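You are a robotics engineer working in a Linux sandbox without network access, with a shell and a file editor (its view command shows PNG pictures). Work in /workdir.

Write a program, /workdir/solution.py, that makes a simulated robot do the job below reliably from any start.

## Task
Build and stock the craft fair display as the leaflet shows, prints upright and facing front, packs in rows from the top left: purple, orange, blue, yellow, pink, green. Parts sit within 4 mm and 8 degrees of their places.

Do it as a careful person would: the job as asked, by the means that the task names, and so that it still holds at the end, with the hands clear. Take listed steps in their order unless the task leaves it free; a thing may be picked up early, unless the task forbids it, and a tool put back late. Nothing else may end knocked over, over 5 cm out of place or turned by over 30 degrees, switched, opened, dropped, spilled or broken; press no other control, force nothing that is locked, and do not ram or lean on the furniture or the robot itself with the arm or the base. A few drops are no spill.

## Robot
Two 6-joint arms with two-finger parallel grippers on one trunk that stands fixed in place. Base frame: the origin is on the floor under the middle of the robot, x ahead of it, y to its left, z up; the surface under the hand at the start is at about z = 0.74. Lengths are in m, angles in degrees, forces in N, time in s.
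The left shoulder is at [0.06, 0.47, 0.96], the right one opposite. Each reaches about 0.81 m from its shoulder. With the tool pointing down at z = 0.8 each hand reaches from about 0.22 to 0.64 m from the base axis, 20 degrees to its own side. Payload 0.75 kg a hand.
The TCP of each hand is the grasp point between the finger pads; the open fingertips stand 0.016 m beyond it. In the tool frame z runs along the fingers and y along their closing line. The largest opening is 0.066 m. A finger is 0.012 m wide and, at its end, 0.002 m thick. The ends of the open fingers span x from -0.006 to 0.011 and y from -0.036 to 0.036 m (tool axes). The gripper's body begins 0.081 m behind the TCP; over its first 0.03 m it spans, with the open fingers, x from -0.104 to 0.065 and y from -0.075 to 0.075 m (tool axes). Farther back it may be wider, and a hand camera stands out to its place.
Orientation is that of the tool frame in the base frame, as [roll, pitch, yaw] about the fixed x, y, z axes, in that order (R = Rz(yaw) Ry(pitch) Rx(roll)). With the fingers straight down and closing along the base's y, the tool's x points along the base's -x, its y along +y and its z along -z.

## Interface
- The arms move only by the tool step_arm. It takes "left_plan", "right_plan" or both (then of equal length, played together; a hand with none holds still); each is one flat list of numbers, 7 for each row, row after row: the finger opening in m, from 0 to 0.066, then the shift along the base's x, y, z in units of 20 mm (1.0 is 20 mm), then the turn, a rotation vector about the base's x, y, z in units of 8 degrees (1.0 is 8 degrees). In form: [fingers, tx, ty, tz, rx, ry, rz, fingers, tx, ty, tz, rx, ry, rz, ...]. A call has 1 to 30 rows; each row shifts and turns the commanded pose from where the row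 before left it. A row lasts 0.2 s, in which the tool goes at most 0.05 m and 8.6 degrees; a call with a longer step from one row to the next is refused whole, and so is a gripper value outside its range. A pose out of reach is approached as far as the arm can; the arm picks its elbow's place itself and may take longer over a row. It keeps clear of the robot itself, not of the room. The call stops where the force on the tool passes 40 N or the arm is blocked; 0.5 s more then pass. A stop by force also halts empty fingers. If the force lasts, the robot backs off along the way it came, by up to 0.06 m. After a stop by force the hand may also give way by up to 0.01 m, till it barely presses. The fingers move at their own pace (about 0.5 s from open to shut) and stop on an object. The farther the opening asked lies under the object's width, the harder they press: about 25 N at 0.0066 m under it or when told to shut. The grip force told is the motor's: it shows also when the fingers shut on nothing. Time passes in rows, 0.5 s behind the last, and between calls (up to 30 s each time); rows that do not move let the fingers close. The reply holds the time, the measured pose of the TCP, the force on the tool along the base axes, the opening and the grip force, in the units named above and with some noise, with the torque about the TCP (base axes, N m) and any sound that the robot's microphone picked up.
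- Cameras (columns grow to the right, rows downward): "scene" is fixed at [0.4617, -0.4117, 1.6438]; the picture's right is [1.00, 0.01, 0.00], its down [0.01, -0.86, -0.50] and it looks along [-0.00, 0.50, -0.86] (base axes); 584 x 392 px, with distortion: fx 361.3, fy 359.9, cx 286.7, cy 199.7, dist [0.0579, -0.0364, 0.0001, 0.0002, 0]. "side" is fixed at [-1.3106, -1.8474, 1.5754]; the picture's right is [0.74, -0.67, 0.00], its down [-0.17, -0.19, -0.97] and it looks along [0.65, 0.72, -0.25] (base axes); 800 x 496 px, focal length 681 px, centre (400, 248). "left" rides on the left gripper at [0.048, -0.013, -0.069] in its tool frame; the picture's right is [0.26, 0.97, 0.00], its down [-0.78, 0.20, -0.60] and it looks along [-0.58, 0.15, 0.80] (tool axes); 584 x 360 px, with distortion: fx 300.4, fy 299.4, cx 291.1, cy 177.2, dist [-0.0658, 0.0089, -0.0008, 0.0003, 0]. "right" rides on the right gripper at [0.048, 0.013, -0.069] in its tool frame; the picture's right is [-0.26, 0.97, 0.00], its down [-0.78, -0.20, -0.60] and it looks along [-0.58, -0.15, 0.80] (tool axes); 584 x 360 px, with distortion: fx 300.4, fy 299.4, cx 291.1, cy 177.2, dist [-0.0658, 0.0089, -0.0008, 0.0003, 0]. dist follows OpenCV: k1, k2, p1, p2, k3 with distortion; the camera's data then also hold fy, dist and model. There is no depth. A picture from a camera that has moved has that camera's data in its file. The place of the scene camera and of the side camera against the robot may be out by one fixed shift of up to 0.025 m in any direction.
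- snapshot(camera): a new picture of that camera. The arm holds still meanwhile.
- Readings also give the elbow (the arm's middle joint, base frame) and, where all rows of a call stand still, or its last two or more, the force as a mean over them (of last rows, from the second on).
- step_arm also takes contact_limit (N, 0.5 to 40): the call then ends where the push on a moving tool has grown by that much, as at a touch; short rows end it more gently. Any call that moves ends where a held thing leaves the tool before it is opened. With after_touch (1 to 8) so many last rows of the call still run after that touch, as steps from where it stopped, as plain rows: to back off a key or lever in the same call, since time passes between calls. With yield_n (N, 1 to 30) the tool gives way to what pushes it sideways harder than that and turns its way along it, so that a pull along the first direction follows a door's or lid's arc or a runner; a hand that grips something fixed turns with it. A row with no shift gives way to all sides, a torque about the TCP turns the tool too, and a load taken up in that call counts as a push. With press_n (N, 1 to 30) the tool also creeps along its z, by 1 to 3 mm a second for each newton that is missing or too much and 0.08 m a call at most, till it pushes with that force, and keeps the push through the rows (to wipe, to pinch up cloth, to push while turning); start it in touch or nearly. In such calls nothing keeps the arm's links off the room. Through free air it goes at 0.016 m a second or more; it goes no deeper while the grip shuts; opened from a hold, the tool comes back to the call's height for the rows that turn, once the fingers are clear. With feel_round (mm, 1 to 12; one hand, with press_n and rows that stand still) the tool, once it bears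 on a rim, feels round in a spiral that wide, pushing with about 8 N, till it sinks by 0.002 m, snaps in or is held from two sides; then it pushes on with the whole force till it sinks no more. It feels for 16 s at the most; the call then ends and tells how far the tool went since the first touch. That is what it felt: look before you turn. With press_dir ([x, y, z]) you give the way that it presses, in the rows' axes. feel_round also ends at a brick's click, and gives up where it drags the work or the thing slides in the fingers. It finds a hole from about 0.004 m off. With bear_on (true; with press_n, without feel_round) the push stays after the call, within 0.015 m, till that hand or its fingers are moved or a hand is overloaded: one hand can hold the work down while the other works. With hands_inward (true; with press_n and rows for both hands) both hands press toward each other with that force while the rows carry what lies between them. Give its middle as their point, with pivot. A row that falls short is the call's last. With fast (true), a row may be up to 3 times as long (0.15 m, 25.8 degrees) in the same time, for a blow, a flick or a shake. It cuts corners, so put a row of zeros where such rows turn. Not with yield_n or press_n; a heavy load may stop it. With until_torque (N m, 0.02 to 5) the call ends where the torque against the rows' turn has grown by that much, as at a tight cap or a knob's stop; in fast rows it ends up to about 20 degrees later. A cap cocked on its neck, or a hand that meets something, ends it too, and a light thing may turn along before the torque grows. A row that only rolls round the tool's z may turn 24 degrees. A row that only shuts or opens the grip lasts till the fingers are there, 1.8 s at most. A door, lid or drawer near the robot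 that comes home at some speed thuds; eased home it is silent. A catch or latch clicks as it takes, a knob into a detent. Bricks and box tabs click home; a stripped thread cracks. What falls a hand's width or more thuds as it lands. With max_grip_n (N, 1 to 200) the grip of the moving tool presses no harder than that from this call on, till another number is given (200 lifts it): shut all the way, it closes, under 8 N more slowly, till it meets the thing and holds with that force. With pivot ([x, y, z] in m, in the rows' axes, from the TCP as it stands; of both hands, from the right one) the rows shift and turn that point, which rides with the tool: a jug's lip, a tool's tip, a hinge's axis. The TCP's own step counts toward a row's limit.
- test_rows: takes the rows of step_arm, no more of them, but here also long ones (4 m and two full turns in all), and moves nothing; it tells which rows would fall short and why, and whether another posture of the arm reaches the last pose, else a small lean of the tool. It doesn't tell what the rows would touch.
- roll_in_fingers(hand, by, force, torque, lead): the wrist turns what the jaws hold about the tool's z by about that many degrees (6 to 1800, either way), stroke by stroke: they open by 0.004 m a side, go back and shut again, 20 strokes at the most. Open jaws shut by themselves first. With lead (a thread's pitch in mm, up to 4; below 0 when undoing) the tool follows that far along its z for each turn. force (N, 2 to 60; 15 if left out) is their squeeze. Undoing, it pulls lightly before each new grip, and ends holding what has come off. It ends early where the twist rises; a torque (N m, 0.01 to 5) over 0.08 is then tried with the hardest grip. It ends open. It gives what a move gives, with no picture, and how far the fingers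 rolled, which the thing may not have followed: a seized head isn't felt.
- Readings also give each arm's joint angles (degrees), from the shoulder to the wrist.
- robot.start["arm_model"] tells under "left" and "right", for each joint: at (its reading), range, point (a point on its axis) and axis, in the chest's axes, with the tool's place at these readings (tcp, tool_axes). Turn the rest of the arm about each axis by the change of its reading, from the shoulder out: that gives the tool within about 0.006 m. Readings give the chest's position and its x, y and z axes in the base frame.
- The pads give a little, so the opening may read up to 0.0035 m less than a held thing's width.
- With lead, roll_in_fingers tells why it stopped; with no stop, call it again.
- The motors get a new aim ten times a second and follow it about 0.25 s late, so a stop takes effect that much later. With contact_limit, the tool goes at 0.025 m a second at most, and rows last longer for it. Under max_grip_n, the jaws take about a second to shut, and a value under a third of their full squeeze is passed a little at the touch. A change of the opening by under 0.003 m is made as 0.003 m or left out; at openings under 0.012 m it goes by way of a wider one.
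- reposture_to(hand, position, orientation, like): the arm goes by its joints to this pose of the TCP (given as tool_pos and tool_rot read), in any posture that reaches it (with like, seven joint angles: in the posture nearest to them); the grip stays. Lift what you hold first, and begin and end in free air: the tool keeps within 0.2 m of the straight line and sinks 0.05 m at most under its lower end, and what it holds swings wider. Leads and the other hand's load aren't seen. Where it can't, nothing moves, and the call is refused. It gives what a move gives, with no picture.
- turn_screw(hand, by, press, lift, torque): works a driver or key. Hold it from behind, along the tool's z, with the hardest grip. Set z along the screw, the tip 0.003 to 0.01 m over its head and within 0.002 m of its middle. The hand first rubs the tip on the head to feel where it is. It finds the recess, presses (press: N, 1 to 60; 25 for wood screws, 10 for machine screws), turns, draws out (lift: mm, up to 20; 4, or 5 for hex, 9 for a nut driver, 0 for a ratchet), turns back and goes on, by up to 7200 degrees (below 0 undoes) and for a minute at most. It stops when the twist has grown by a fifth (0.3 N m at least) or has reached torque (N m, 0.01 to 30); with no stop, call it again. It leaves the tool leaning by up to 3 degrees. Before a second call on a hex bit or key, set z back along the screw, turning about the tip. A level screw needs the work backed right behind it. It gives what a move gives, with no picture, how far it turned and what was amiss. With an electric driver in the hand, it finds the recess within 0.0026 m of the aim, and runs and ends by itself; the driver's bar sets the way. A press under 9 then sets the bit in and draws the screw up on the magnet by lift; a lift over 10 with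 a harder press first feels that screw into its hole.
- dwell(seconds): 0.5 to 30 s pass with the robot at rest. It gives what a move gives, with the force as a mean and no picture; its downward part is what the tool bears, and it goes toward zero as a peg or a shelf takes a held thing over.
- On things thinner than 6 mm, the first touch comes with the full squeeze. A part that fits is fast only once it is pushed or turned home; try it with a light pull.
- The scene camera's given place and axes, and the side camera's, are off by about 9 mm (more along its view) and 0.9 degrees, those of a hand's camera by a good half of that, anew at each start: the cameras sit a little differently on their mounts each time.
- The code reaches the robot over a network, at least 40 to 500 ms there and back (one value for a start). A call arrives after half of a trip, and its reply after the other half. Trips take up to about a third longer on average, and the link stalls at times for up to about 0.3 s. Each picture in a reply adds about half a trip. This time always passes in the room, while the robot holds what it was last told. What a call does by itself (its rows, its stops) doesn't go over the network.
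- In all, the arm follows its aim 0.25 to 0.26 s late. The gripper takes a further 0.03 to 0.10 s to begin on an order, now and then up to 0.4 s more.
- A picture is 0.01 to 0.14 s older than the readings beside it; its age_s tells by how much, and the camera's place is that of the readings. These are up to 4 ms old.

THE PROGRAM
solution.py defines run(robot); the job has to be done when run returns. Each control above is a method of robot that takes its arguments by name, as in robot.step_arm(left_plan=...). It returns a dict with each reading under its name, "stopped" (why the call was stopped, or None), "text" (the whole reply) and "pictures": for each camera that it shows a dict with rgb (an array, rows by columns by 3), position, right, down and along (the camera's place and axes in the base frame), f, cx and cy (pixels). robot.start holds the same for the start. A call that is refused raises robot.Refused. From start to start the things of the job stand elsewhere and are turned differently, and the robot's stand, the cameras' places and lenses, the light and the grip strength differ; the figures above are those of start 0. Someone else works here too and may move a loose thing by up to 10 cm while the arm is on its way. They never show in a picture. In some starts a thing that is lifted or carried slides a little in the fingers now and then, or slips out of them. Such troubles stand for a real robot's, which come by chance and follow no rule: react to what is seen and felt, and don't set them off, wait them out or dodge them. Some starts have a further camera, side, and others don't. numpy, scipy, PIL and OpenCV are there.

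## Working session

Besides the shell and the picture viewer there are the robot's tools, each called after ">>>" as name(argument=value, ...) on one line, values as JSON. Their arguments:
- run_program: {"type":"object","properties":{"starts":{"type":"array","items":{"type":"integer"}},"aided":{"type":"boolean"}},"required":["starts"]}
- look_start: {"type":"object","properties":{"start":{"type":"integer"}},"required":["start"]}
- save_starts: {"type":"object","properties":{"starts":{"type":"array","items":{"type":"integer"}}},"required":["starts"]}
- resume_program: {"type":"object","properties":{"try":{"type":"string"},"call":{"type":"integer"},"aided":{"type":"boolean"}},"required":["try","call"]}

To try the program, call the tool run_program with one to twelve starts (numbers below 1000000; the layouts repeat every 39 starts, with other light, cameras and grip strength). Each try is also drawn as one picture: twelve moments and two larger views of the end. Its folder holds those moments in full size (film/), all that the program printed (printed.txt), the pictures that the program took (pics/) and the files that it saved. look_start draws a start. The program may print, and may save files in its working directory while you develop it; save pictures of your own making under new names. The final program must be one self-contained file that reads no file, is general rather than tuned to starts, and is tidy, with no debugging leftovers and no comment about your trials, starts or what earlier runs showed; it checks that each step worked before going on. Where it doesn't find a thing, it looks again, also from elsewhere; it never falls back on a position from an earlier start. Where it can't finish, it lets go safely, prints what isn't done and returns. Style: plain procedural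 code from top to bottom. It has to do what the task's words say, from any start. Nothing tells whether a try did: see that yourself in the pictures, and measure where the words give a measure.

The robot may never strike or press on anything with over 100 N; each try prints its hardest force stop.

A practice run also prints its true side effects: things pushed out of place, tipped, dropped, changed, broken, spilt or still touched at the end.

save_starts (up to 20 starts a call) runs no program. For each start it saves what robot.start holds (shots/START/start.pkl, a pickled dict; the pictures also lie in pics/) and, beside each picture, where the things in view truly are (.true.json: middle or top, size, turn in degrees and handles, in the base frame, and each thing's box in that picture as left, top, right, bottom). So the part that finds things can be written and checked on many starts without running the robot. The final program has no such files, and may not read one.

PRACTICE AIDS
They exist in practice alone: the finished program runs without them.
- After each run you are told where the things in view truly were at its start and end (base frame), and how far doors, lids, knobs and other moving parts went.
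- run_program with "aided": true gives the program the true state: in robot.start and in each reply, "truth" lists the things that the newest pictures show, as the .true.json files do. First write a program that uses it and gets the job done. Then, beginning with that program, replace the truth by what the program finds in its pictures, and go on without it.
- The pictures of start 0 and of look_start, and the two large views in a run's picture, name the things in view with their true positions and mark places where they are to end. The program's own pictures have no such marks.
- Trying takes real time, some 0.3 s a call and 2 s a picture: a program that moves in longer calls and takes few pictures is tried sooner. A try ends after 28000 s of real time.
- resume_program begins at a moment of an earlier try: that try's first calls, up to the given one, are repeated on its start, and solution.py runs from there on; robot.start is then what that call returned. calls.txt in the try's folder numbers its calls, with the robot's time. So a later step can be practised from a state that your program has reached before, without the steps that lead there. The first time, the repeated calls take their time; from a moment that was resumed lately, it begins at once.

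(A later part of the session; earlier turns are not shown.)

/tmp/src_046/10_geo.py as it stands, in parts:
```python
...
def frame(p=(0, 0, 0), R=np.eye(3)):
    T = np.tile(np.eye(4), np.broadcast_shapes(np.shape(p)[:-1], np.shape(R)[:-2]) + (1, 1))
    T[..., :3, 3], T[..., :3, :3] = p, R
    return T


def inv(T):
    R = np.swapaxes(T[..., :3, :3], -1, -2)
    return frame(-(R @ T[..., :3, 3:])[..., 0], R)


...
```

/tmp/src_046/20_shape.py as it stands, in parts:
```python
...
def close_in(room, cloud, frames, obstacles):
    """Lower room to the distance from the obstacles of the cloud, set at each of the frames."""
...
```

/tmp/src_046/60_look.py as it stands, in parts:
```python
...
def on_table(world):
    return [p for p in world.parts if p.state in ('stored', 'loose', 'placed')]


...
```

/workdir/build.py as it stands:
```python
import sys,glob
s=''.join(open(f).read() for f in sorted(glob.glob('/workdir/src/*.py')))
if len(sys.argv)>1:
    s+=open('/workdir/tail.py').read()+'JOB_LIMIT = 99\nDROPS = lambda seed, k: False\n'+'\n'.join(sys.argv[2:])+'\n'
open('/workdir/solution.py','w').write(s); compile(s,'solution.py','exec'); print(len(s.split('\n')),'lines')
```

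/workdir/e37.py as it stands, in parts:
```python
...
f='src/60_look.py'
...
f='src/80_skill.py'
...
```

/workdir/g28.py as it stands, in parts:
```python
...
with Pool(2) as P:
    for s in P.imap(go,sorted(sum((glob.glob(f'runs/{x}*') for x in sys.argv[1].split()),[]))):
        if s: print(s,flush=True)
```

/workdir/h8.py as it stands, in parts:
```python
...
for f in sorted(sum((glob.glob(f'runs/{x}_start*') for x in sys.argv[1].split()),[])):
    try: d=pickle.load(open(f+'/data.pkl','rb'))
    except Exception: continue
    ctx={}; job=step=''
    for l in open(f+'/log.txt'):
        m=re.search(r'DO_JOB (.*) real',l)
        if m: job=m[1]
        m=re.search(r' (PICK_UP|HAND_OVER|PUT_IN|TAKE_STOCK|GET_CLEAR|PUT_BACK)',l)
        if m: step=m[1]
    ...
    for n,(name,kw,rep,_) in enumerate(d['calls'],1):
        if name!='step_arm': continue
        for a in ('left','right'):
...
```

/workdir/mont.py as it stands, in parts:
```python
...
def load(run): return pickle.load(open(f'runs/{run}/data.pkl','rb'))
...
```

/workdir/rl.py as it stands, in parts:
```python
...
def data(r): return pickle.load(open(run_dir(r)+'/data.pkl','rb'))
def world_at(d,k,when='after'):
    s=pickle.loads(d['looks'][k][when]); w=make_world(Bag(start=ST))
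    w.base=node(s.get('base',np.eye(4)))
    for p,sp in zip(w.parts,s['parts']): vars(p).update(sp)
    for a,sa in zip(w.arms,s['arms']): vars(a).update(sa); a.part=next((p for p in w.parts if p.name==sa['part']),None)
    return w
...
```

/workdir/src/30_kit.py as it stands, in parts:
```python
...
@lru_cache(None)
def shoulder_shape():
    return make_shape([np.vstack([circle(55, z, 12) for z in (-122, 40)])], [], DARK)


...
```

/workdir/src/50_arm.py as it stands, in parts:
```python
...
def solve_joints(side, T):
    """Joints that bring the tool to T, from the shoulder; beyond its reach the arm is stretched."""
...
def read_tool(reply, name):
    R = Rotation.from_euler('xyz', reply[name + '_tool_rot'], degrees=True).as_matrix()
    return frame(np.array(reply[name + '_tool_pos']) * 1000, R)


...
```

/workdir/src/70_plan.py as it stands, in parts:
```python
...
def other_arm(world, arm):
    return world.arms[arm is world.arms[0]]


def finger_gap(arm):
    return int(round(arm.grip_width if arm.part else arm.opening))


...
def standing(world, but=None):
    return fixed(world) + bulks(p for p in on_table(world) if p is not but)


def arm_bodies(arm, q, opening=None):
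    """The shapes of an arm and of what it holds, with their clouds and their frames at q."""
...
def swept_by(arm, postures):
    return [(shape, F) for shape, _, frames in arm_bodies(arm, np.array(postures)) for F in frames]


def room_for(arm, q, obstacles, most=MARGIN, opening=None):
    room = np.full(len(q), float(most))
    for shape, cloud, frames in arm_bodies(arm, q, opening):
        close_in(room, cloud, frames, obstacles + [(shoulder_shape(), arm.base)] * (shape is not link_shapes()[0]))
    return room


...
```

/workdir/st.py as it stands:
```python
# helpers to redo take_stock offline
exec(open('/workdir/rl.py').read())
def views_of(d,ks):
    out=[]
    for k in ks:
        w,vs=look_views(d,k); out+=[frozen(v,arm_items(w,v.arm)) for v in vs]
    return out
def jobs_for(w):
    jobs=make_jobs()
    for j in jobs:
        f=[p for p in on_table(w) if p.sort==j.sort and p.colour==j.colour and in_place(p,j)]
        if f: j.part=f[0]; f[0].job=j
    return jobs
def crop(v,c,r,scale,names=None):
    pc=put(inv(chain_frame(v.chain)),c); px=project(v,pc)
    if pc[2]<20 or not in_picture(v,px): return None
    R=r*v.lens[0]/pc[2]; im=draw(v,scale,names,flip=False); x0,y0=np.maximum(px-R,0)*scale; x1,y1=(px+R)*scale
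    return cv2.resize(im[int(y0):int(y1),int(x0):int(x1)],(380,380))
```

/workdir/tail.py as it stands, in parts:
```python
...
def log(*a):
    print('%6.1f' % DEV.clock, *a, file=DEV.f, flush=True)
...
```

```bash
cd /workdir; cat > h9.py <<'EOF'
exec(open('st.py').read())
import re
from multiprocessing import Pool
def go(f):
    d=pickle.load(open(f+'/data.pkl','rb')); lines=open(f+'/log.txt').read().split('\n'); out=[]; n=0; job=step=''
    for i,l in enumerate(lines):
        m=re.search(r'(?:play|look#\d+) n(\d+)',l)
        if m: n=int(m[1])
        m=re.search(r'DO_JOB (.*) real',l)
        if m: job=m[1]
        m=re.search(r' (PICK_UP|HAND_OVER|PUT_IN|TAKE_STOCK|GET_CLEAR|PUT_BACK)',l)
        if m: step=m[1]
        m=re.search(r'SHORT (\w+) ([\d.]+)',l)
        if m and float(m[2])>6:
            k=next((k for k,L in enumerate(d['looks']) if L['n']>n),None)
            if k is None: continue
            w=world_at(d,k,'before'); arm=w.arms[m[1]=='right']; o=other_arm(w,arm)
            j=n
            while d['calls'][j-1][0]!='step_arm': j-=1
            paths={}
            for a in w.arms:
                T=read_tool(d['calls'][j-1][2],a.name); P=[T]
                for c in d['calls'][n:d['looks'][k]['n']]:
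                    if c[0]=='step_arm':
                        rows=np.reshape(c[1].get(a.name+'_plan',[0]*len(list(c[1].values())[0])),(-1,7))
                        for r in rows:
                            for h in range(2):
                                T=frame(T[:3,3]+r[1:4]*10,Rotation.from_rotvec(r[4:]*4,degrees=True).as_matrix()@T[:3,:3]); P.append(T)
                q=solve_joints(a.side,inv(a.shoulder)@np.array(P)); q=q+np.linspace(0,1,len(q))[:,None]*(a.q-q[-1]); paths[a.name]=q
            q=paths[arm.name]; best=(99,)
            names=list(w.fixtures)+['room']*len(w.room)+['stand']+[p.name for p in on_table(w)]
            op=finger_gap(arm) if arm.part else 16
            for b,(shape,cloud,frames) in zip(('hand','upper','fore','part'),arm_bodies(arm,q,op)):
                for nm,ob in zip(names+['shoulder']*(b!='upper'),standing(w)+[(shoulder_shape(),arm.base)]):
                    room=np.full(len(q),30.); close_in(room,cloud,frames,[ob])
                    if room.min()<best[0]: best=(round(room.min(),1),b,nm,int(room.argmin()),len(q),round(room[0],1),round(room[-1],1))
            ro=min(room_for(arm,q[t:t+1],swept_by(o,[paths[o.name][t]]),40,op)[0] for t in range(0,len(q),2))
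            out.append(f'{f[5:]} {job} {step} {m[1]} short {m[2]} {tuple(map(str,best))} other {ro:.0f}')
    return '\n'.join(out)
with Pool(2) as P:
    for s in P.imap(go,sorted(sum((glob.glob(f'runs/{x}*') for x in sys.argv[1].split()),[]))):
        if s: print(s.replace("'",''),flush=True)
EOF
OMP_NUM_THREADS=1 python h9.py '045 046 034'
```

```text
034_start146 left side PUT_IN left short 6.2 (23.0, hand, spray, 28, 95, 24.1, 30.0) other 18
034_start148 left side PUT_IN left short 6.4 (24.9, hand, tag, 98, 99, 30.0, 24.9) other 17
034_start148 bottom shelf PUT_IN left short 9.0 (22.2, part, side 2, 146, 147, 30.0, 22.2) other 39
034_start150 middle shelf PUT_IN left short 7.5 (7.5, part, tag, 64, 141, 10.7, 30.0) other 28
034_start150 middle shelf PUT_IN left short 7.5 (7.5, part, tag, 64, 141, 10.7, 30.0) other 28
034_start151 middle shelf PUT_IN left short 10.3 (22.8, part, side 1, 90, 129, 30.0, 25.3) other 38
034_start152 middle shelf PUT_IN left short 7.4 (16.4, part, shelf 2, 0, 91, 16.4, 30.0) other 33
034_start152 purple pack PUT_IN left short 6.5 (22.7, part, side 1, 64, 65, 30.0, 22.7) other 22
034_start155 left side PUT_IN left short 6.7 (24.0, hand, tag, 72, 73, 30.0, 24.0) other 18
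034_start155 bottom shelf PICK_UP left short 28.1 (30.0, hand, table, 0, 155, 30.0, 30.0) other 35
034_start157 bottom shelf PUT_IN left short 8.7 (21.6, part, side 1, 136, 137, 30.0, 21.6) other 29
034_start157 middle shelf PICK_UP left short 7.8 (18.7, hand, shelf 1, 0, 73, 18.7, 30.0) other 26
045_start171 top shelf PUT_IN left short 13.8 (10.0, part, side 2, 0, 117, 10.0, 30.0) other 16
045_start171 top shelf PUT_IN left short 11.4 (10.0, part, side 2, 0, 117, 10.0, 30.0) other 16
045_start172 middle shelf PICK_UP left short 8.6 (22.9, hand, shelf 1, 0, 77, 22.9, 30.0) other 30
045_start173 purple pack PUT_IN left short 6.1 (22.0, part, side 1, 38, 75, 30.0, 23.8) other 21
045_start174 bottom shelf PUT_IN left short 8.7 (20.9, part, side 1, 142, 143, 30.0, 20.9) other 28
045_start175 purple pack PUT_IN left short 6.7 (19.3, part, side 1, 46, 81, 30.0, 20.6) other 23
045_start175 orange pack PUT_IN left short 10.1 (23.2, part, pack 1, 40, 69, 30.0, 23.6) other 14
045_start176 bottom shelf PUT_IN left short 6.4 (21.5, part, side 1, 124, 125, 30.0, 21.5) other 33
045_start177 left side PUT_IN left short 6.8 (25.0, hand, tag, 40, 75, 30.0, 26.4) other 17
045_start177 middle shelf PUT_IN left short 10.2 (14.9, part, holder 8, 0, 139, 14.9, 30.0) other 33
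045_start178 bottom shelf PUT_IN left short 6.9 (20.5, part, side 2, 128, 129, 30.0, 20.5) other 34
045_start178 middle shelf PICK_UP left short 8.5 (21.5, hand, shelf 1, 0, 79, 21.5, 30.0) other 31
045_start178 top shelf PUT_IN left short 7.1 (17.9, part, side 2, 94, 95, 30.0, 17.9) other 39
046_start182 sign PUT_IN right short 7.6 (29.3, part, side 1, 84, 85, 30.0, 29.3) other 25
046_start183 orange pack PUT_IN right short 10.2 (16.9, part, pack 3, 0, 161, 16.9, 30.0) other 35
046_start188 middle shelf PUT_IN left short 7.6 (20.7, part, base, 0, 117, 20.7, 30.0) other 36
046_start190 left side PUT_IN left short 6.6 (24.7, hand, tag, 44, 79, 30.0, 25.7) other 18
046_start210 left side PUT_IN left short 7.4 (23.8, hand, tag, 92, 93, 30.0, 23.8) other 19
046_start210 middle shelf PUT_IN left short 9.6 (21.7, part, side 2, 90, 131, 30.0, 25.1) other 40
046_start210 top shelf HAND_OVER right short 17.1 (26.6, hand, spray, 8, 161, 30.0, 30.0) other 40
046_start210 orange pack PUT_IN right short 6.6 (18.0, part, pack 3, 0, 155, 18.0, 30.0) other 34
046_start212 orange pack PUT_IN right short 7.8 (16.1, part, pack 1, 108, 157, 30.0, 17.3) other 37
046_start216 sign PUT_IN right short 7.8 (29.6, part, side 1, 82, 83, 30.0, 29.6) other 23
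```

```bash
cd /workdir; python build.py; cp solution.py /tmp/final_047.py; python build.py dev; rm -rf /tmp/src_047; cp -r src /tmp/src_047
```

```text
2555 lines
2683 lines
```

>>> run_program(starts=[221,191,192,193,194,195,196,197,198,199,200,201])

```text
start 221: the program ran to its end; ended at 760 s after 407 calls; force stops 0; side effects: none; picture: runs/047_start221/film.png
truly, at the start (base frame, m): stepped side middle [0.561, -0.149, 0.831], turned -90.0 degrees; stepped side middle [0.561, -0.197, 0.831], turned -90.0 degrees; slotted shelf middle [0.405, 0.421, 0.759], turned 111.0 degrees; slotted shelf middle [0.485, 0.368, 0.759], turned -90.0 degrees; slotted shelf middle [0.522, 0.438, 0.759], turned 89.0 degrees; navy sign middle [0.63, 0.366, 0.782], turned -90.0 degrees; pink sticker pack middle [0.62, -0.259, 0.781], turned -90.0 degrees; green sticker pack middle [0.43, -0.337, 0.781], turned -90.0 degrees; blue sticker pack middle [0.62, -0.337, 0.781], turned -90.0 degrees; yellow sticker pack middle [0.525, -0.259, 0.781], turned -90.0 degrees; purple sticker pack middle [0.43, -0.259, 0.781], turned -90.0 degrees; orange sticker pack middle [0.525, -0.337, 0.781], turned -90.0 degrees; price tag middle [0.415, 0.186, 0.78], turned -90.0 degrees; purple tester spray middle [0.366, -0.274, 0.799], turned 97.0 degrees; display board middle [0.515, 0.056, 0.752], turned -90.0 degrees; display base middle [0.545, 0.056, 0.755], turned -90.0 degrees
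truly, at the end (base frame, m): stepped side middle [0.546, 0.141, 0.831], turned -90.0 degrees; stepped side middle [0.545, -0.029, 0.831], turned -90.0 degrees; slotted shelf middle [0.498, 0.057, 0.78], turned 90.0 degrees; slotted shelf middle [0.573, 0.056, 0.828], turned 90.0 degrees; slotted shelf middle [0.535, 0.056, 0.804], turned 90.0 degrees; navy sign middle [0.605, 0.056, 0.908], turned -90.0 degrees; pink sticker pack middle [0.498, 0.096, 0.808], turned -90.0 degrees; green sticker pack middle [0.498, 0.018, 0.808], turned -90.0 degrees; blue sticker pack middle [0.536, 0.095, 0.832], turned -90.0 degrees; yellow sticker pack middle [0.536, 0.016, 0.832], turned -90.0 degrees; purple sticker pack middle [0.574, 0.096, 0.856], turned -90.0 degrees; orange sticker pack middle [0.57, 0.017, 0.856], turned -90.0 degrees; price tag middle [0.497, 0.196, 0.78], turned -90.0 degrees; purple tester spray middle [0.503, -0.094, 0.803], turned -91.0 degrees
The display is built and stocked.
sim 760 s, real 1518 s, cpu 127 s, from 17:23:23, calls 407, done 14

start 191: the program ran to its end; ended at 758 s after 429 calls; force stops 0; side effects: none; picture: runs/047_start191/film.png
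truly, at the start (base frame, m): stepped side middle [0.511, -0.149, 0.831], turned -90.0 degrees; stepped side middle [0.511, -0.197, 0.831], turned -90.0 degrees; slotted shelf middle [0.368, 0.408, 0.759], turned 85.0 degrees; slotted shelf middle [0.435, 0.368, 0.759], turned -90.0 degrees; slotted shelf middle [0.482, 0.354, 0.759], turned 85.0 degrees; navy sign middle [0.58, 0.366, 0.782], turned -90.0 degrees; pink sticker pack middle [0.57, -0.259, 0.781], turned -90.0 degrees; green sticker pack middle [0.38, -0.337, 0.781], turned -90.0 degrees; blue sticker pack middle [0.57, -0.337, 0.781], turned -90.0 degrees; yellow sticker pack middle [0.475, -0.259, 0.781], turned -90.0 degrees; purple sticker pack middle [0.38, -0.259, 0.781], turned -90.0 degrees; orange sticker pack middle [0.475, -0.337, 0.781], turned -90.0 degrees; price tag middle [0.365, 0.186, 0.78], turned -90.0 degrees; purple tester spray middle [0.327, 0.054, 0.799], turned 60.0 degrees; display base middle [0.495, 0.056, 0.755], turned -90.0 degrees; display board middle [0.465, 0.056, 0.752], turned -90.0 degrees
truly, at the end (base frame, m): stepped side middle [0.496, 0.141, 0.831], turned -90.0 degrees; stepped side middle [0.496, -0.029, 0.831], turned -90.0 degrees; slotted shelf middle [0.524, 0.056, 0.828], turned 90.0 degrees; slotted shelf middle [0.485, 0.056, 0.804], turned -90.0 degrees; slotted shelf middle [0.448, 0.056, 0.78], turned 90.0 degrees; navy sign middle [0.555, 0.055, 0.908], turned -90.0 degrees; pink sticker pack middle [0.448, 0.095, 0.808], turned -90.0 degrees; green sticker pack middle [0.448, 0.016, 0.808], turned -90.0 degrees; blue sticker pack middle [0.485, 0.096, 0.832], turned -90.0 degrees; yellow sticker pack middle [0.484, 0.015, 0.832],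 turned -90.0 degrees; purple sticker pack middle [0.524, 0.097, 0.856], turned -90.0 degrees; orange sticker pack middle [0.524, 0.016, 0.856], turned -90.0 degrees; price tag middle [0.448, 0.196, 0.78], turned -90.0 degrees; purple tester spray middle [0.452, -0.094, 0.803], turned -90.0 degrees
purple pack: no free way for the left arm
purple pack: no free way for the left arm
purple pack: no free way for the left arm
purple pack: no free way for the left arm
The display is built and stocked.
sim 758 s, real 1532 s, cpu 137 s, from 17:23:54, calls 429, done 14

start 192: the program ran to its end; ended at 738 s after 440 calls; force stops 0; side effects: none; picture: runs/047_start192/film.png
truly, at the start (base frame, m): stepped side middle [0.511, -0.149, 0.831], turned -90.0 degrees; stepped side middle [0.511, -0.197, 0.831], turned -90.0 degrees; slotted shelf middle [0.357, 0.422, 0.759], turned -114.0 degrees; slotted shelf middle [0.435, 0.368, 0.759], turned -90.0 degrees; slotted shelf middle [0.49, 0.366, 0.759], turned -92.0 degrees; navy sign middle [0.58, 0.366, 0.782], turned -90.0 degrees; pink sticker pack middle [0.57, -0.259, 0.781], turned -90.0 degrees; green sticker pack middle [0.38, -0.337, 0.781], turned -90.0 degrees; blue sticker pack middle [0.57, -0.337, 0.781], turned -90.0 degrees; yellow sticker pack middle [0.475, -0.259, 0.781], turned -90.0 degrees; purple sticker pack middle [0.38, -0.259, 0.781], turned -90.0 degrees; orange sticker pack middle [0.475, -0.337, 0.781], turned -90.0 degrees; price tag middle [0.365, 0.186, 0.78], turned -90.0 degrees; purple tester spray middle [0.532, -0.267, 0.799], turned 1.0 degrees; display board middle [0.465, 0.056, 0.752], turned -90.0 degrees; display base middle [0.495, 0.056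, 0.755], turned -90.0 degrees
truly, at the end (base frame, m): stepped side middle [0.495, 0.141, 0.831], turned -90.0 degrees; stepped side middle [0.495, -0.029, 0.831], turned -90.0 degrees; slotted shelf middle [0.523, 0.056, 0.828], turned -90.0 degrees; slotted shelf middle [0.485, 0.056, 0.804], turned -90.0 degrees; slotted shelf middle [0.447, 0.056, 0.78], turned -90.0 degrees; navy sign middle [0.555, 0.055, 0.908], turned -90.0 degrees; pink sticker pack middle [0.447, 0.095, 0.808], turned -90.0 degrees; green sticker pack middle [0.448, 0.017, 0.808], turned -90.0 degrees; blue sticker pack middle [0.485, 0.096, 0.832], turned -90.0 degrees; yellow sticker pack middle [0.485, 0.017, 0.832], turned -90.0 degrees; purple sticker pack middle [0.524, 0.095, 0.856], turned -90.0 degrees; orange sticker pack middle [0.523, 0.016, 0.856], turned -89.0 degrees; price tag middle [0.447, 0.197, 0.78], turned -90.0 degrees; purple tester spray middle [0.453, -0.094, 0.803], turned -90.0 degrees
The display is built and stocked.
sim 738 s, real 1553 s, cpu 143 s, from 17:23:26, calls 440, done 14

start 193: the program ran to its end; ended at 865 s after 415 calls; force stops 0; side effects: none; picture: runs/047_start193/film.png
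truly, at the start (base frame, m): stepped side middle [0.511, -0.149, 0.831], turned -90.0 degrees; stepped side middle [0.511, -0.197, 0.831], turned -90.0 degrees; slotted shelf middle [0.316, 0.427, 0.759], turned -99.0 degrees; slotted shelf middle [0.443, 0.422, 0.759], turned 91.0 degrees; slotted shelf middle [0.521, 0.359, 0.759], turned 82.0 degrees; navy sign middle [0.58, 0.366, 0.782], turned -90.0 degrees; pink sticker pack middle [0.57, -0.259, 0.781], turned -90.0 degrees; green sticker pack middle [0.38, -0.337, 0.781], turned -90.0 degrees; blue sticker pack middle [0.57, -0.337, 0.781], turned -90.0 degrees; yellow sticker pack middle [0.475, -0.259, 0.781], turned -90.0 degrees; purple sticker pack middle [0.38, -0.259, 0.781], turned -90.0 degrees; orange sticker pack middle [0.475, -0.337, 0.781], turned -90.0 degrees; price tag middle [0.365, 0.186, 0.78], turned -90.0 degrees; purple tester spray middle [0.38, 0.013, 0.799], turned 98.0 degrees; display base middle [0.495, 0.056, 0.755], turned -90.0 degrees; display board middle [0.465, 0.056, 0.752], turned -90.0 degrees
truly, at the end (base frame, m): stepped side middle [0.496, 0.141, 0.831], turned -90.0 degrees; stepped side middle [0.496, -0.029, 0.831], turned -90.0 degrees; slotted shelf middle [0.524, 0.055, 0.828], turned -90.0 degrees; slotted shelf middle [0.486, 0.056, 0.804], turned 90.0 degrees; slotted shelf middle [0.448, 0.056, 0.78], turned 90.0 degrees; navy sign middle [0.555, 0.056, 0.908], turned -90.0 degrees; pink sticker pack middle [0.448, 0.096, 0.808], turned -90.0 degrees; green sticker pack middle [0.448, 0.016, 0.808], turned -90.0 degrees; blue sticker pack middle [0.486, 0.095, 0.832], turned -89.0 degrees; yellow sticker pack middle [0.486, 0.016, 0.832], turned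 -90.0 degrees; purple sticker pack middle [0.524, 0.095, 0.856], turned -90.0 degrees; orange sticker pack middle [0.524, 0.014, 0.856], turned -89.0 degrees; price tag middle [0.447, 0.196, 0.78], turned -90.0 degrees; purple tester spray middle [0.452, -0.094, 0.803], turned -90.0 degrees
The display is built and stocked.
sim 865 s, real 1605 s, cpu 127 s, from 17:23:49, calls 415, done 14

start 194: the program ran to its end; ended at 819 s after 452 calls; force stops 0; side effects: none; picture: runs/047_start194/film.png
truly, at the start (base frame, m): stepped side middle [0.511, -0.149, 0.831], turned -90.0 degrees; stepped side middle [0.511, -0.197, 0.831], turned -90.0 degrees; slotted shelf middle [0.322, 0.171, 0.759], turned 84.0 degrees; slotted shelf middle [0.366, 0.391, 0.759], turned -128.0 degrees; slotted shelf middle [0.631, 0.313, 0.758], turned 79.0 degrees; navy sign middle [0.58, 0.366, 0.782], turned -90.0 degrees; pink sticker pack middle [0.57, -0.259, 0.781], turned -90.0 degrees; green sticker pack middle [0.38, -0.337, 0.781], turned -90.0 degrees; blue sticker pack middle [0.57, -0.337, 0.781], turned -90.0 degrees; yellow sticker pack middle [0.475, -0.259, 0.781], turned -90.0 degrees; purple sticker pack middle [0.38, -0.259, 0.781], turned -90.0 degrees; orange sticker pack middle [0.475, -0.337, 0.781], turned -90.0 degrees; price tag middle [0.365, 0.186, 0.78], turned -90.0 degrees; purple tester spray middle [0.384, -0.176, 0.799], turned 11.0 degrees; display base middle [0.495, 0.056, 0.755], turned -90.0 degrees; display board middle [0.465, 0.056, 0.752], turned -90.0 degrees
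truly, at the end (base frame, m): stepped side middle [0.496, -0.029, 0.831], turned -90.0 degrees; stepped side middle [0.497, 0.141, 0.831], turned -90.0 degrees; slotted shelf middle [0.523, 0.056, 0.828], turned -90.0 degrees; slotted shelf middle [0.486, 0.055, 0.804], turned -90.0 degrees; slotted shelf middle [0.448, 0.056, 0.78], turned 90.0 degrees; navy sign middle [0.556, 0.056, 0.908], turned -90.0 degrees; pink sticker pack middle [0.449, 0.096, 0.808], turned -90.0 degrees; green sticker pack middle [0.449, 0.016, 0.808], turned -90.0 degrees; blue sticker pack middle [0.486, 0.095, 0.832], turned -90.0 degrees; yellow sticker pack middle [0.486, 0.016, 0.832], turned -90.0 degrees; purple sticker pack middle [0.524, 0.095, 0.856], turned -90.0 degrees; orange sticker pack middle [0.523, 0.017, 0.856], turned -90.0 degrees; price tag middle [0.448, 0.196, 0.78], turned -89.0 degrees; purple tester spray middle [0.453, -0.094, 0.803], turned -91.0 degrees
bottom shelf: the shelf 3 has slipped out
The display is built and stocked.
sim 819 s, real 1612 s, cpu 154 s, from 17:23:27, calls 452, done 14

start 195: the program ran to its end; ended at 864 s after 419 calls; force stops 0; side effects: none; picture: runs/047_start195/film.png
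truly, at the start (base frame, m): stepped side middle [0.511, -0.099, 0.831], turned -90.0 degrees; stepped side middle [0.511, -0.147, 0.831], turned -90.0 degrees; slotted shelf middle [0.332, 0.396, 0.759], turned -97.0 degrees; slotted shelf middle [0.435, 0.418, 0.759], turned -90.0 degrees; slotted shelf middle [0.607, 0.356, 0.759], turned 90.0 degrees; navy sign middle [0.58, 0.416, 0.782], turned -90.0 degrees; pink sticker pack middle [0.57, -0.209, 0.781], turned -90.0 degrees; green sticker pack middle [0.38, -0.287, 0.781], turned -90.0 degrees; blue sticker pack middle [0.57, -0.287, 0.781], turned -90.0 degrees; yellow sticker pack middle [0.475, -0.209, 0.781], turned -90.0 degrees; purple sticker pack middle [0.38, -0.209, 0.781], turned -90.0 degrees; orange sticker pack middle [0.475, -0.287, 0.781], turned -90.0 degrees; price tag middle [0.365, 0.236, 0.78], turned -90.0 degrees; purple tester spray middle [0.307, 0.189, 0.799], turned -157.0 degrees; display board middle [0.465, 0.106, 0.752], turned -90.0 degrees; display base middle [0.495, 0.106, 0.755], turned -90.0 degrees
truly, at the end (base frame, m): stepped side middle [0.496, 0.191, 0.831], turned -90.0 degrees; stepped side middle [0.495, 0.021, 0.831], turned -90.0 degrees; slotted shelf middle [0.485, 0.106, 0.804], turned -90.0 degrees; slotted shelf middle [0.447, 0.105, 0.78], turned -90.0 degrees; slotted shelf middle [0.523, 0.107, 0.828], turned -90.0 degrees; navy sign middle [0.555, 0.107, 0.908], turned -90.0 degrees; pink sticker pack middle [0.448, 0.145, 0.808], turned -90.0 degrees; green sticker pack middle [0.447, 0.066, 0.808], turned -90.0 degrees; blue sticker pack middle [0.486, 0.145, 0.832], turned -90.0 degrees; yellow sticker pack middle [0.486, 0.065, 0.832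], turned -90.0 degrees; purple sticker pack middle [0.524, 0.146, 0.856], turned -89.0 degrees; orange sticker pack middle [0.524, 0.067, 0.856], turned -90.0 degrees; price tag middle [0.447, 0.247, 0.78], turned -90.0 degrees; purple tester spray middle [0.454, -0.044, 0.803], turned -90.0 degrees
top shelf: the shelf 3 needs another grip
top shelf: the shelf 3 needs another grip
The display is built and stocked.
sim 863 s, real 1685 s, cpu 142 s, from 17:22:56, calls 419, done 14

start 196: the program ran to its end; ended at 800 s after 400 calls; force stops 0; side effects: none; picture: runs/047_start196/film.png
truly, at the start (base frame, m): stepped side middle [0.511, -0.149, 0.831], turned -90.0 degrees; stepped side middle [0.511, -0.197, 0.831], turned -90.0 degrees; slotted shelf middle [0.38, 0.37, 0.759], turned -88.0 degrees; slotted shelf middle [0.435, 0.368, 0.759], turned -90.0 degrees; slotted shelf middle [0.49, 0.366, 0.759], turned -92.0 degrees; navy sign middle [0.58, 0.366, 0.782], turned -90.0 degrees; pink sticker pack middle [0.57, -0.259, 0.781], turned -90.0 degrees; green sticker pack middle [0.38, -0.337, 0.781], turned -90.0 degrees; blue sticker pack middle [0.57, -0.337, 0.781], turned -90.0 degrees; yellow sticker pack middle [0.475, -0.259, 0.781], turned -90.0 degrees; purple sticker pack middle [0.38, -0.259, 0.781], turned -90.0 degrees; orange sticker pack middle [0.475, -0.337, 0.781], turned -90.0 degrees; price tag middle [0.365, 0.186, 0.78], turned -90.0 degrees; purple tester spray middle [0.344, -0.214, 0.799], turned 93.0 degrees; display base middle [0.495, 0.056, 0.755], turned -90.0 degrees; display board middle [0.465, 0.056, 0.752], turned -90.0 degrees
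truly, at the end (base frame, m): stepped side middle [0.496, 0.141, 0.831], turned -90.0 degrees; stepped side middle [0.496, -0.029, 0.831], turned -90.0 degrees; slotted shelf middle [0.524, 0.056, 0.828], turned -90.0 degrees; slotted shelf middle [0.486, 0.057, 0.804], turned -90.0 degrees; slotted shelf middle [0.448, 0.056, 0.78], turned -90.0 degrees; navy sign middle [0.555, 0.055, 0.908], turned -90.0 degrees; pink sticker pack middle [0.449, 0.096, 0.808], turned -90.0 degrees; green sticker pack middle [0.449, 0.017, 0.808], turned -90.0 degrees; blue sticker pack middle [0.486, 0.096, 0.832], turned -90.0 degrees; yellow sticker pack middle [0.487, 0.016, 0.832], turned -90.0 degrees; purple sticker pack middle [0.525, 0.096, 0.856], turned -90.0 degrees; orange sticker pack middle [0.525, 0.017, 0.856], turned -90.0 degrees; price tag middle [0.447, 0.196, 0.78], turned -90.0 degrees; purple tester spray middle [0.453, -0.093, 0.803], turned -90.0 degrees
right side: no free way for the left arm
The display is built and stocked.
sim 800 s, real 1637 s, cpu 133 s, from 17:22:59, calls 400, done 14

start 197: the program ran to its end; ended at 733 s after 414 calls; force stops 0; side effects: none; picture: runs/047_start197/film.png
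truly, at the start (base frame, m): stepped side middle [0.511, -0.149, 0.831], turned -90.0 degrees; stepped side middle [0.511, -0.197, 0.831], turned -90.0 degrees; slotted shelf middle [0.38, 0.37, 0.759], turned -88.0 degrees; slotted shelf middle [0.325, 0.27, 0.759], turned -95.0 degrees; slotted shelf middle [0.469, 0.467, 0.759], turned -103.0 degrees; navy sign middle [0.58, 0.366, 0.782], turned -90.0 degrees; pink sticker pack middle [0.57, -0.259, 0.781], turned -90.0 degrees; green sticker pack middle [0.38, -0.337, 0.781], turned -90.0 degrees; blue sticker pack middle [0.57, -0.337, 0.781], turned -90.0 degrees; yellow sticker pack middle [0.475, -0.259, 0.781], turned -90.0 degrees; purple sticker pack middle [0.38, -0.259, 0.781], turned -90.0 degrees; orange sticker pack middle [0.475, -0.337, 0.781], turned -90.0 degrees; price tag middle [0.365, 0.186, 0.78], turned -90.0 degrees; purple tester spray middle [0.354, 0.05, 0.799], turned -18.0 degrees; display board middle [0.465, 0.056, 0.752], turned -90.0 degrees; display base middle [0.495, 0.056, 0.755], turned -90.0 degrees
truly, at the end (base frame, m): stepped side middle [0.496, 0.141, 0.831], turned -90.0 degrees; stepped side middle [0.496, -0.029, 0.831], turned -90.0 degrees; slotted shelf middle [0.485, 0.055, 0.804], turned -90.0 degrees; slotted shelf middle [0.524, 0.055, 0.828], turned -90.0 degrees; slotted shelf middle [0.447, 0.055, 0.78], turned -90.0 degrees; navy sign middle [0.556, 0.055, 0.908], turned -90.0 degrees; pink sticker pack middle [0.447, 0.095, 0.808], turned -90.0 degrees; green sticker pack middle [0.447, 0.015, 0.808], turned -90.0 degrees; blue sticker pack middle [0.486, 0.094, 0.832], turned -90.0 degrees; yellow sticker pack middle [0.486, 0.016, 0.832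], turned -90.0 degrees; purple sticker pack middle [0.525, 0.095, 0.856], turned -90.0 degrees; orange sticker pack middle [0.525, 0.015, 0.856], turned -90.0 degrees; price tag middle [0.447, 0.197, 0.78], turned -90.0 degrees; purple tester spray middle [0.453, -0.093, 0.803], turned -90.0 degrees
purple pack: no free way for the left arm
purple pack: no free way for the left arm
purple pack: no free way for the left arm
The display is built and stocked.
sim 732 s, real 1543 s, cpu 141 s, from 17:22:56, calls 414, done 14

start 198: the program ran to its end; ended at 972 s after 417 calls; force stops 0; side effects: none; picture: runs/047_start198/film.png
truly, at the start (base frame, m): stepped side middle [0.511, -0.149, 0.831], turned -90.0 degrees; stepped side middle [0.511, -0.197, 0.831], turned -90.0 degrees; slotted shelf middle [0.341, 0.382, 0.759], turned 113.0 degrees; slotted shelf middle [0.435, 0.368, 0.759], turned -90.0 degrees; slotted shelf middle [0.49, 0.366, 0.759], turned -92.0 degrees; navy sign middle [0.58, 0.366, 0.782], turned -90.0 degrees; pink sticker pack middle [0.57, -0.259, 0.781], turned -90.0 degrees; green sticker pack middle [0.38, -0.337, 0.781], turned -90.0 degrees; blue sticker pack middle [0.57, -0.337, 0.781], turned -90.0 degrees; yellow sticker pack middle [0.475, -0.259, 0.781], turned -90.0 degrees; purple sticker pack middle [0.38, -0.259, 0.781], turned -90.0 degrees; orange sticker pack middle [0.475, -0.337, 0.781], turned -90.0 degrees; price tag middle [0.365, 0.186, 0.78], turned -90.0 degrees; purple tester spray middle [0.317, -0.085, 0.799], turned -83.0 degrees; display base middle [0.495, 0.056, 0.755], turned -90.0 degrees; display board middle [0.465, 0.056, 0.752], turned -90.0 degrees
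truly, at the end (base frame, m): stepped side middle [0.496, 0.141, 0.831], turned -90.0 degrees; stepped side middle [0.496, -0.029, 0.831], turned -90.0 degrees; slotted shelf middle [0.486, 0.055, 0.804], turned -90.0 degrees; slotted shelf middle [0.448, 0.057, 0.78], turned -90.0 degrees; slotted shelf middle [0.523, 0.056, 0.828], turned -90.0 degrees; navy sign middle [0.556, 0.055, 0.908], turned -90.0 degrees; pink sticker pack middle [0.449, 0.096, 0.808], turned -90.0 degrees; green sticker pack middle [0.449, 0.017, 0.808], turned -90.0 degrees; blue sticker pack middle [0.486, 0.095, 0.832], turned -90.0 degrees; yellow sticker pack middle [0.486, 0.016, 0.832], turned -90.0 degrees; purple sticker pack middle [0.524, 0.096, 0.856], turned -90.0 degrees; orange sticker pack middle [0.524, 0.016, 0.856], turned -90.0 degrees; price tag middle [0.447, 0.196, 0.78], turned -90.0 degrees; purple tester spray middle [0.454, -0.093, 0.803], turned -90.0 degrees
bottom shelf: the shelf 1 is not seen where it was
The display is built and stocked.
sim 971 s, real 1824 s, cpu 164 s, from 17:22:57, calls 417, done 14

start 199: the program ran to its end; ended at 881 s after 417 calls; force stops 0; side effects: none; picture: runs/047_start199/film.png
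truly, at the start (base frame, m): stepped side middle [0.511, -0.149, 0.831], turned -90.0 degrees; stepped side middle [0.511, -0.197, 0.831], turned -90.0 degrees; slotted shelf middle [0.349, 0.371, 0.759], turned 75.0 degrees; slotted shelf middle [0.545, 0.411, 0.759], turned 90.0 degrees; slotted shelf middle [0.623, 0.444, 0.759], turned -95.0 degrees; navy sign middle [0.58, 0.366, 0.782], turned -90.0 degrees; pink sticker pack middle [0.57, -0.259, 0.781], turned -90.0 degrees; green sticker pack middle [0.38, -0.337, 0.781], turned -90.0 degrees; blue sticker pack middle [0.57, -0.337, 0.781], turned -90.0 degrees; yellow sticker pack middle [0.475, -0.259, 0.781], turned -90.0 degrees; purple sticker pack middle [0.38, -0.259, 0.781], turned -90.0 degrees; orange sticker pack middle [0.475, -0.337, 0.781], turned -90.0 degrees; price tag middle [0.365, 0.186, 0.78], turned -90.0 degrees; purple tester spray middle [0.357, -0.11, 0.799], turned -170.0 degrees; display base middle [0.495, 0.056, 0.755], turned -90.0 degrees; display board middle [0.465, 0.056, 0.752], turned -90.0 degrees
truly, at the end (base frame, m): stepped side middle [0.496, -0.029, 0.831], turned -90.0 degrees; stepped side middle [0.496, 0.141, 0.831], turned -90.0 degrees; slotted shelf middle [0.448, 0.056, 0.78], turned 90.0 degrees; slotted shelf middle [0.486, 0.055, 0.804], turned 90.0 degrees; slotted shelf middle [0.524, 0.057, 0.828], turned -90.0 degrees; navy sign middle [0.555, 0.056, 0.908], turned -90.0 degrees; pink sticker pack middle [0.448, 0.095, 0.808], turned -90.0 degrees; green sticker pack middle [0.448, 0.017, 0.808], turned -90.0 degrees; blue sticker pack middle [0.487, 0.094, 0.832], turned -90.0 degrees; yellow sticker pack middle [0.487, 0.016, 0.832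], turned -90.0 degrees; purple sticker pack middle [0.524, 0.096, 0.856], turned -90.0 degrees; orange sticker pack middle [0.525, 0.017, 0.856], turned -90.0 degrees; price tag middle [0.448, 0.196, 0.78], turned -90.0 degrees; purple tester spray middle [0.453, -0.094, 0.803], turned -90.0 degrees
The display is built and stocked.
sim 880 s, real 1624 s, cpu 126 s, from 17:23:53, calls 417, done 14

start 200: the program ran to its end; ended at 678 s after 392 calls; force stops 0; side effects: none; picture: runs/047_start200/film.png
truly, at the start (base frame, m): stepped side middle [0.511, -0.149, 0.831], turned -90.0 degrees; stepped side middle [0.511, -0.197, 0.831], turned -90.0 degrees; slotted shelf middle [0.331, 0.425, 0.759], turned 103.0 degrees; slotted shelf middle [0.435, 0.368, 0.759], turned -90.0 degrees; slotted shelf middle [0.531, 0.39, 0.759], turned -88.0 degrees; navy sign middle [0.58, 0.366, 0.782], turned -90.0 degrees; pink sticker pack middle [0.57, -0.259, 0.781], turned -90.0 degrees; green sticker pack middle [0.38, -0.337, 0.781], turned -90.0 degrees; blue sticker pack middle [0.57, -0.337, 0.781], turned -90.0 degrees; yellow sticker pack middle [0.475, -0.259, 0.781], turned -90.0 degrees; purple sticker pack middle [0.38, -0.259, 0.781], turned -90.0 degrees; orange sticker pack middle [0.475, -0.337, 0.781], turned -90.0 degrees; price tag middle [0.365, 0.186, 0.78], turned -90.0 degrees; purple tester spray middle [0.309, -0.34, 0.799], turned 142.0 degrees; display board middle [0.465, 0.056, 0.752], turned -90.0 degrees; display base middle [0.495, 0.056, 0.755], turned -90.0 degrees
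truly, at the end (base frame, m): stepped side middle [0.495, 0.14, 0.831], turned -90.0 degrees; stepped side middle [0.495, -0.03, 0.831], turned -90.0 degrees; slotted shelf middle [0.484, 0.056, 0.804], turned 90.0 degrees; slotted shelf middle [0.447, 0.055, 0.78], turned -90.0 degrees; slotted shelf middle [0.523, 0.055, 0.828], turned -90.0 degrees; navy sign middle [0.555, 0.055, 0.908], turned -90.0 degrees; pink sticker pack middle [0.448, 0.095, 0.808], turned -90.0 degrees; green sticker pack middle [0.448, 0.015, 0.808], turned -90.0 degrees; blue sticker pack middle [0.485, 0.095, 0.832], turned -90.0 degrees; yellow sticker pack middle [0.484, 0.015, 0.832], turned -90.0 degrees; purple sticker pack middle [0.523, 0.094, 0.856], turned -90.0 degrees; orange sticker pack middle [0.524, 0.014, 0.856], turned -90.0 degrees; price tag middle [0.447, 0.196, 0.78], turned -90.0 degrees; purple tester spray middle [0.452, -0.094, 0.803], turned -90.0 degrees
The display is built and stocked.
sim 678 s, real 1419 s, cpu 124 s, from 17:23:25, calls 392, done 14

start 201: the program ran to its end; ended at 752 s after 417 calls; force stops 0; side effects: none; picture: runs/047_start201/film.png
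truly, at the start (base frame, m): stepped side middle [0.461, -0.049, 0.831], turned -90.0 degrees; stepped side middle [0.461, -0.097, 0.831], turned -90.0 degrees; slotted shelf middle [0.599, 0.535, 0.75], turned -90.0 degrees; slotted shelf middle [0.385, 0.468, 0.759], turned -90.0 degrees; slotted shelf middle [0.476, 0.55, 0.759], turned 78.0 degrees; navy sign middle [0.53, 0.466, 0.782], turned -90.0 degrees; pink sticker pack middle [0.52, -0.159, 0.781], turned -90.0 degrees; green sticker pack middle [0.33, -0.237, 0.781], turned -90.0 degrees; blue sticker pack middle [0.52, -0.237, 0.781], turned -90.0 degrees; yellow sticker pack middle [0.425, -0.159, 0.781], turned -90.0 degrees; purple sticker pack middle [0.33, -0.159, 0.781], turned -90.0 degrees; orange sticker pack middle [0.425, -0.237, 0.781], turned -90.0 degrees; price tag middle [0.315, 0.286, 0.78], turned -90.0 degrees; purple tester spray middle [0.57, 0.019, 0.799], turned -24.0 degrees; display base middle [0.445, 0.156, 0.755], turned -90.0 degrees; display board middle [0.415, 0.156, 0.752], turned -90.0 degrees
truly, at the end (base frame, m): stepped side middle [0.445, 0.241, 0.831], turned -90.0 degrees; stepped side middle [0.446, 0.072, 0.831], turned -89.0 degrees; slotted shelf middle [0.473, 0.157, 0.828], turned -90.0 degrees; slotted shelf middle [0.397, 0.155, 0.78], turned -90.0 degrees; slotted shelf middle [0.434, 0.156, 0.804], turned 90.0 degrees; navy sign middle [0.505, 0.157, 0.908], turned -90.0 degrees; pink sticker pack middle [0.397, 0.194, 0.808], turned -90.0 degrees; green sticker pack middle [0.397, 0.116, 0.808], turned -90.0 degrees; blue sticker pack middle [0.435, 0.196, 0.832], turned -90.0 degrees; yellow sticker pack middle [0.434, 0.117, 0.832], turned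 -90.0 degrees; purple sticker pack middle [0.474, 0.197, 0.856], turned -90.0 degrees; orange sticker pack middle [0.474, 0.116, 0.856], turned -90.0 degrees; price tag middle [0.395, 0.298, 0.78], turned -90.0 degrees; purple tester spray middle [0.403, 0.008, 0.803], turned -90.0 degrees; display base middle [0.444, 0.157, 0.755], turned -90.0 degrees; display board middle [0.415, 0.156, 0.752], turned -90.0 degrees
The display is built and stocked.
sim 752 s, real 1522 s, cpu 130 s, from 17:23:52, calls 417, done 14
```

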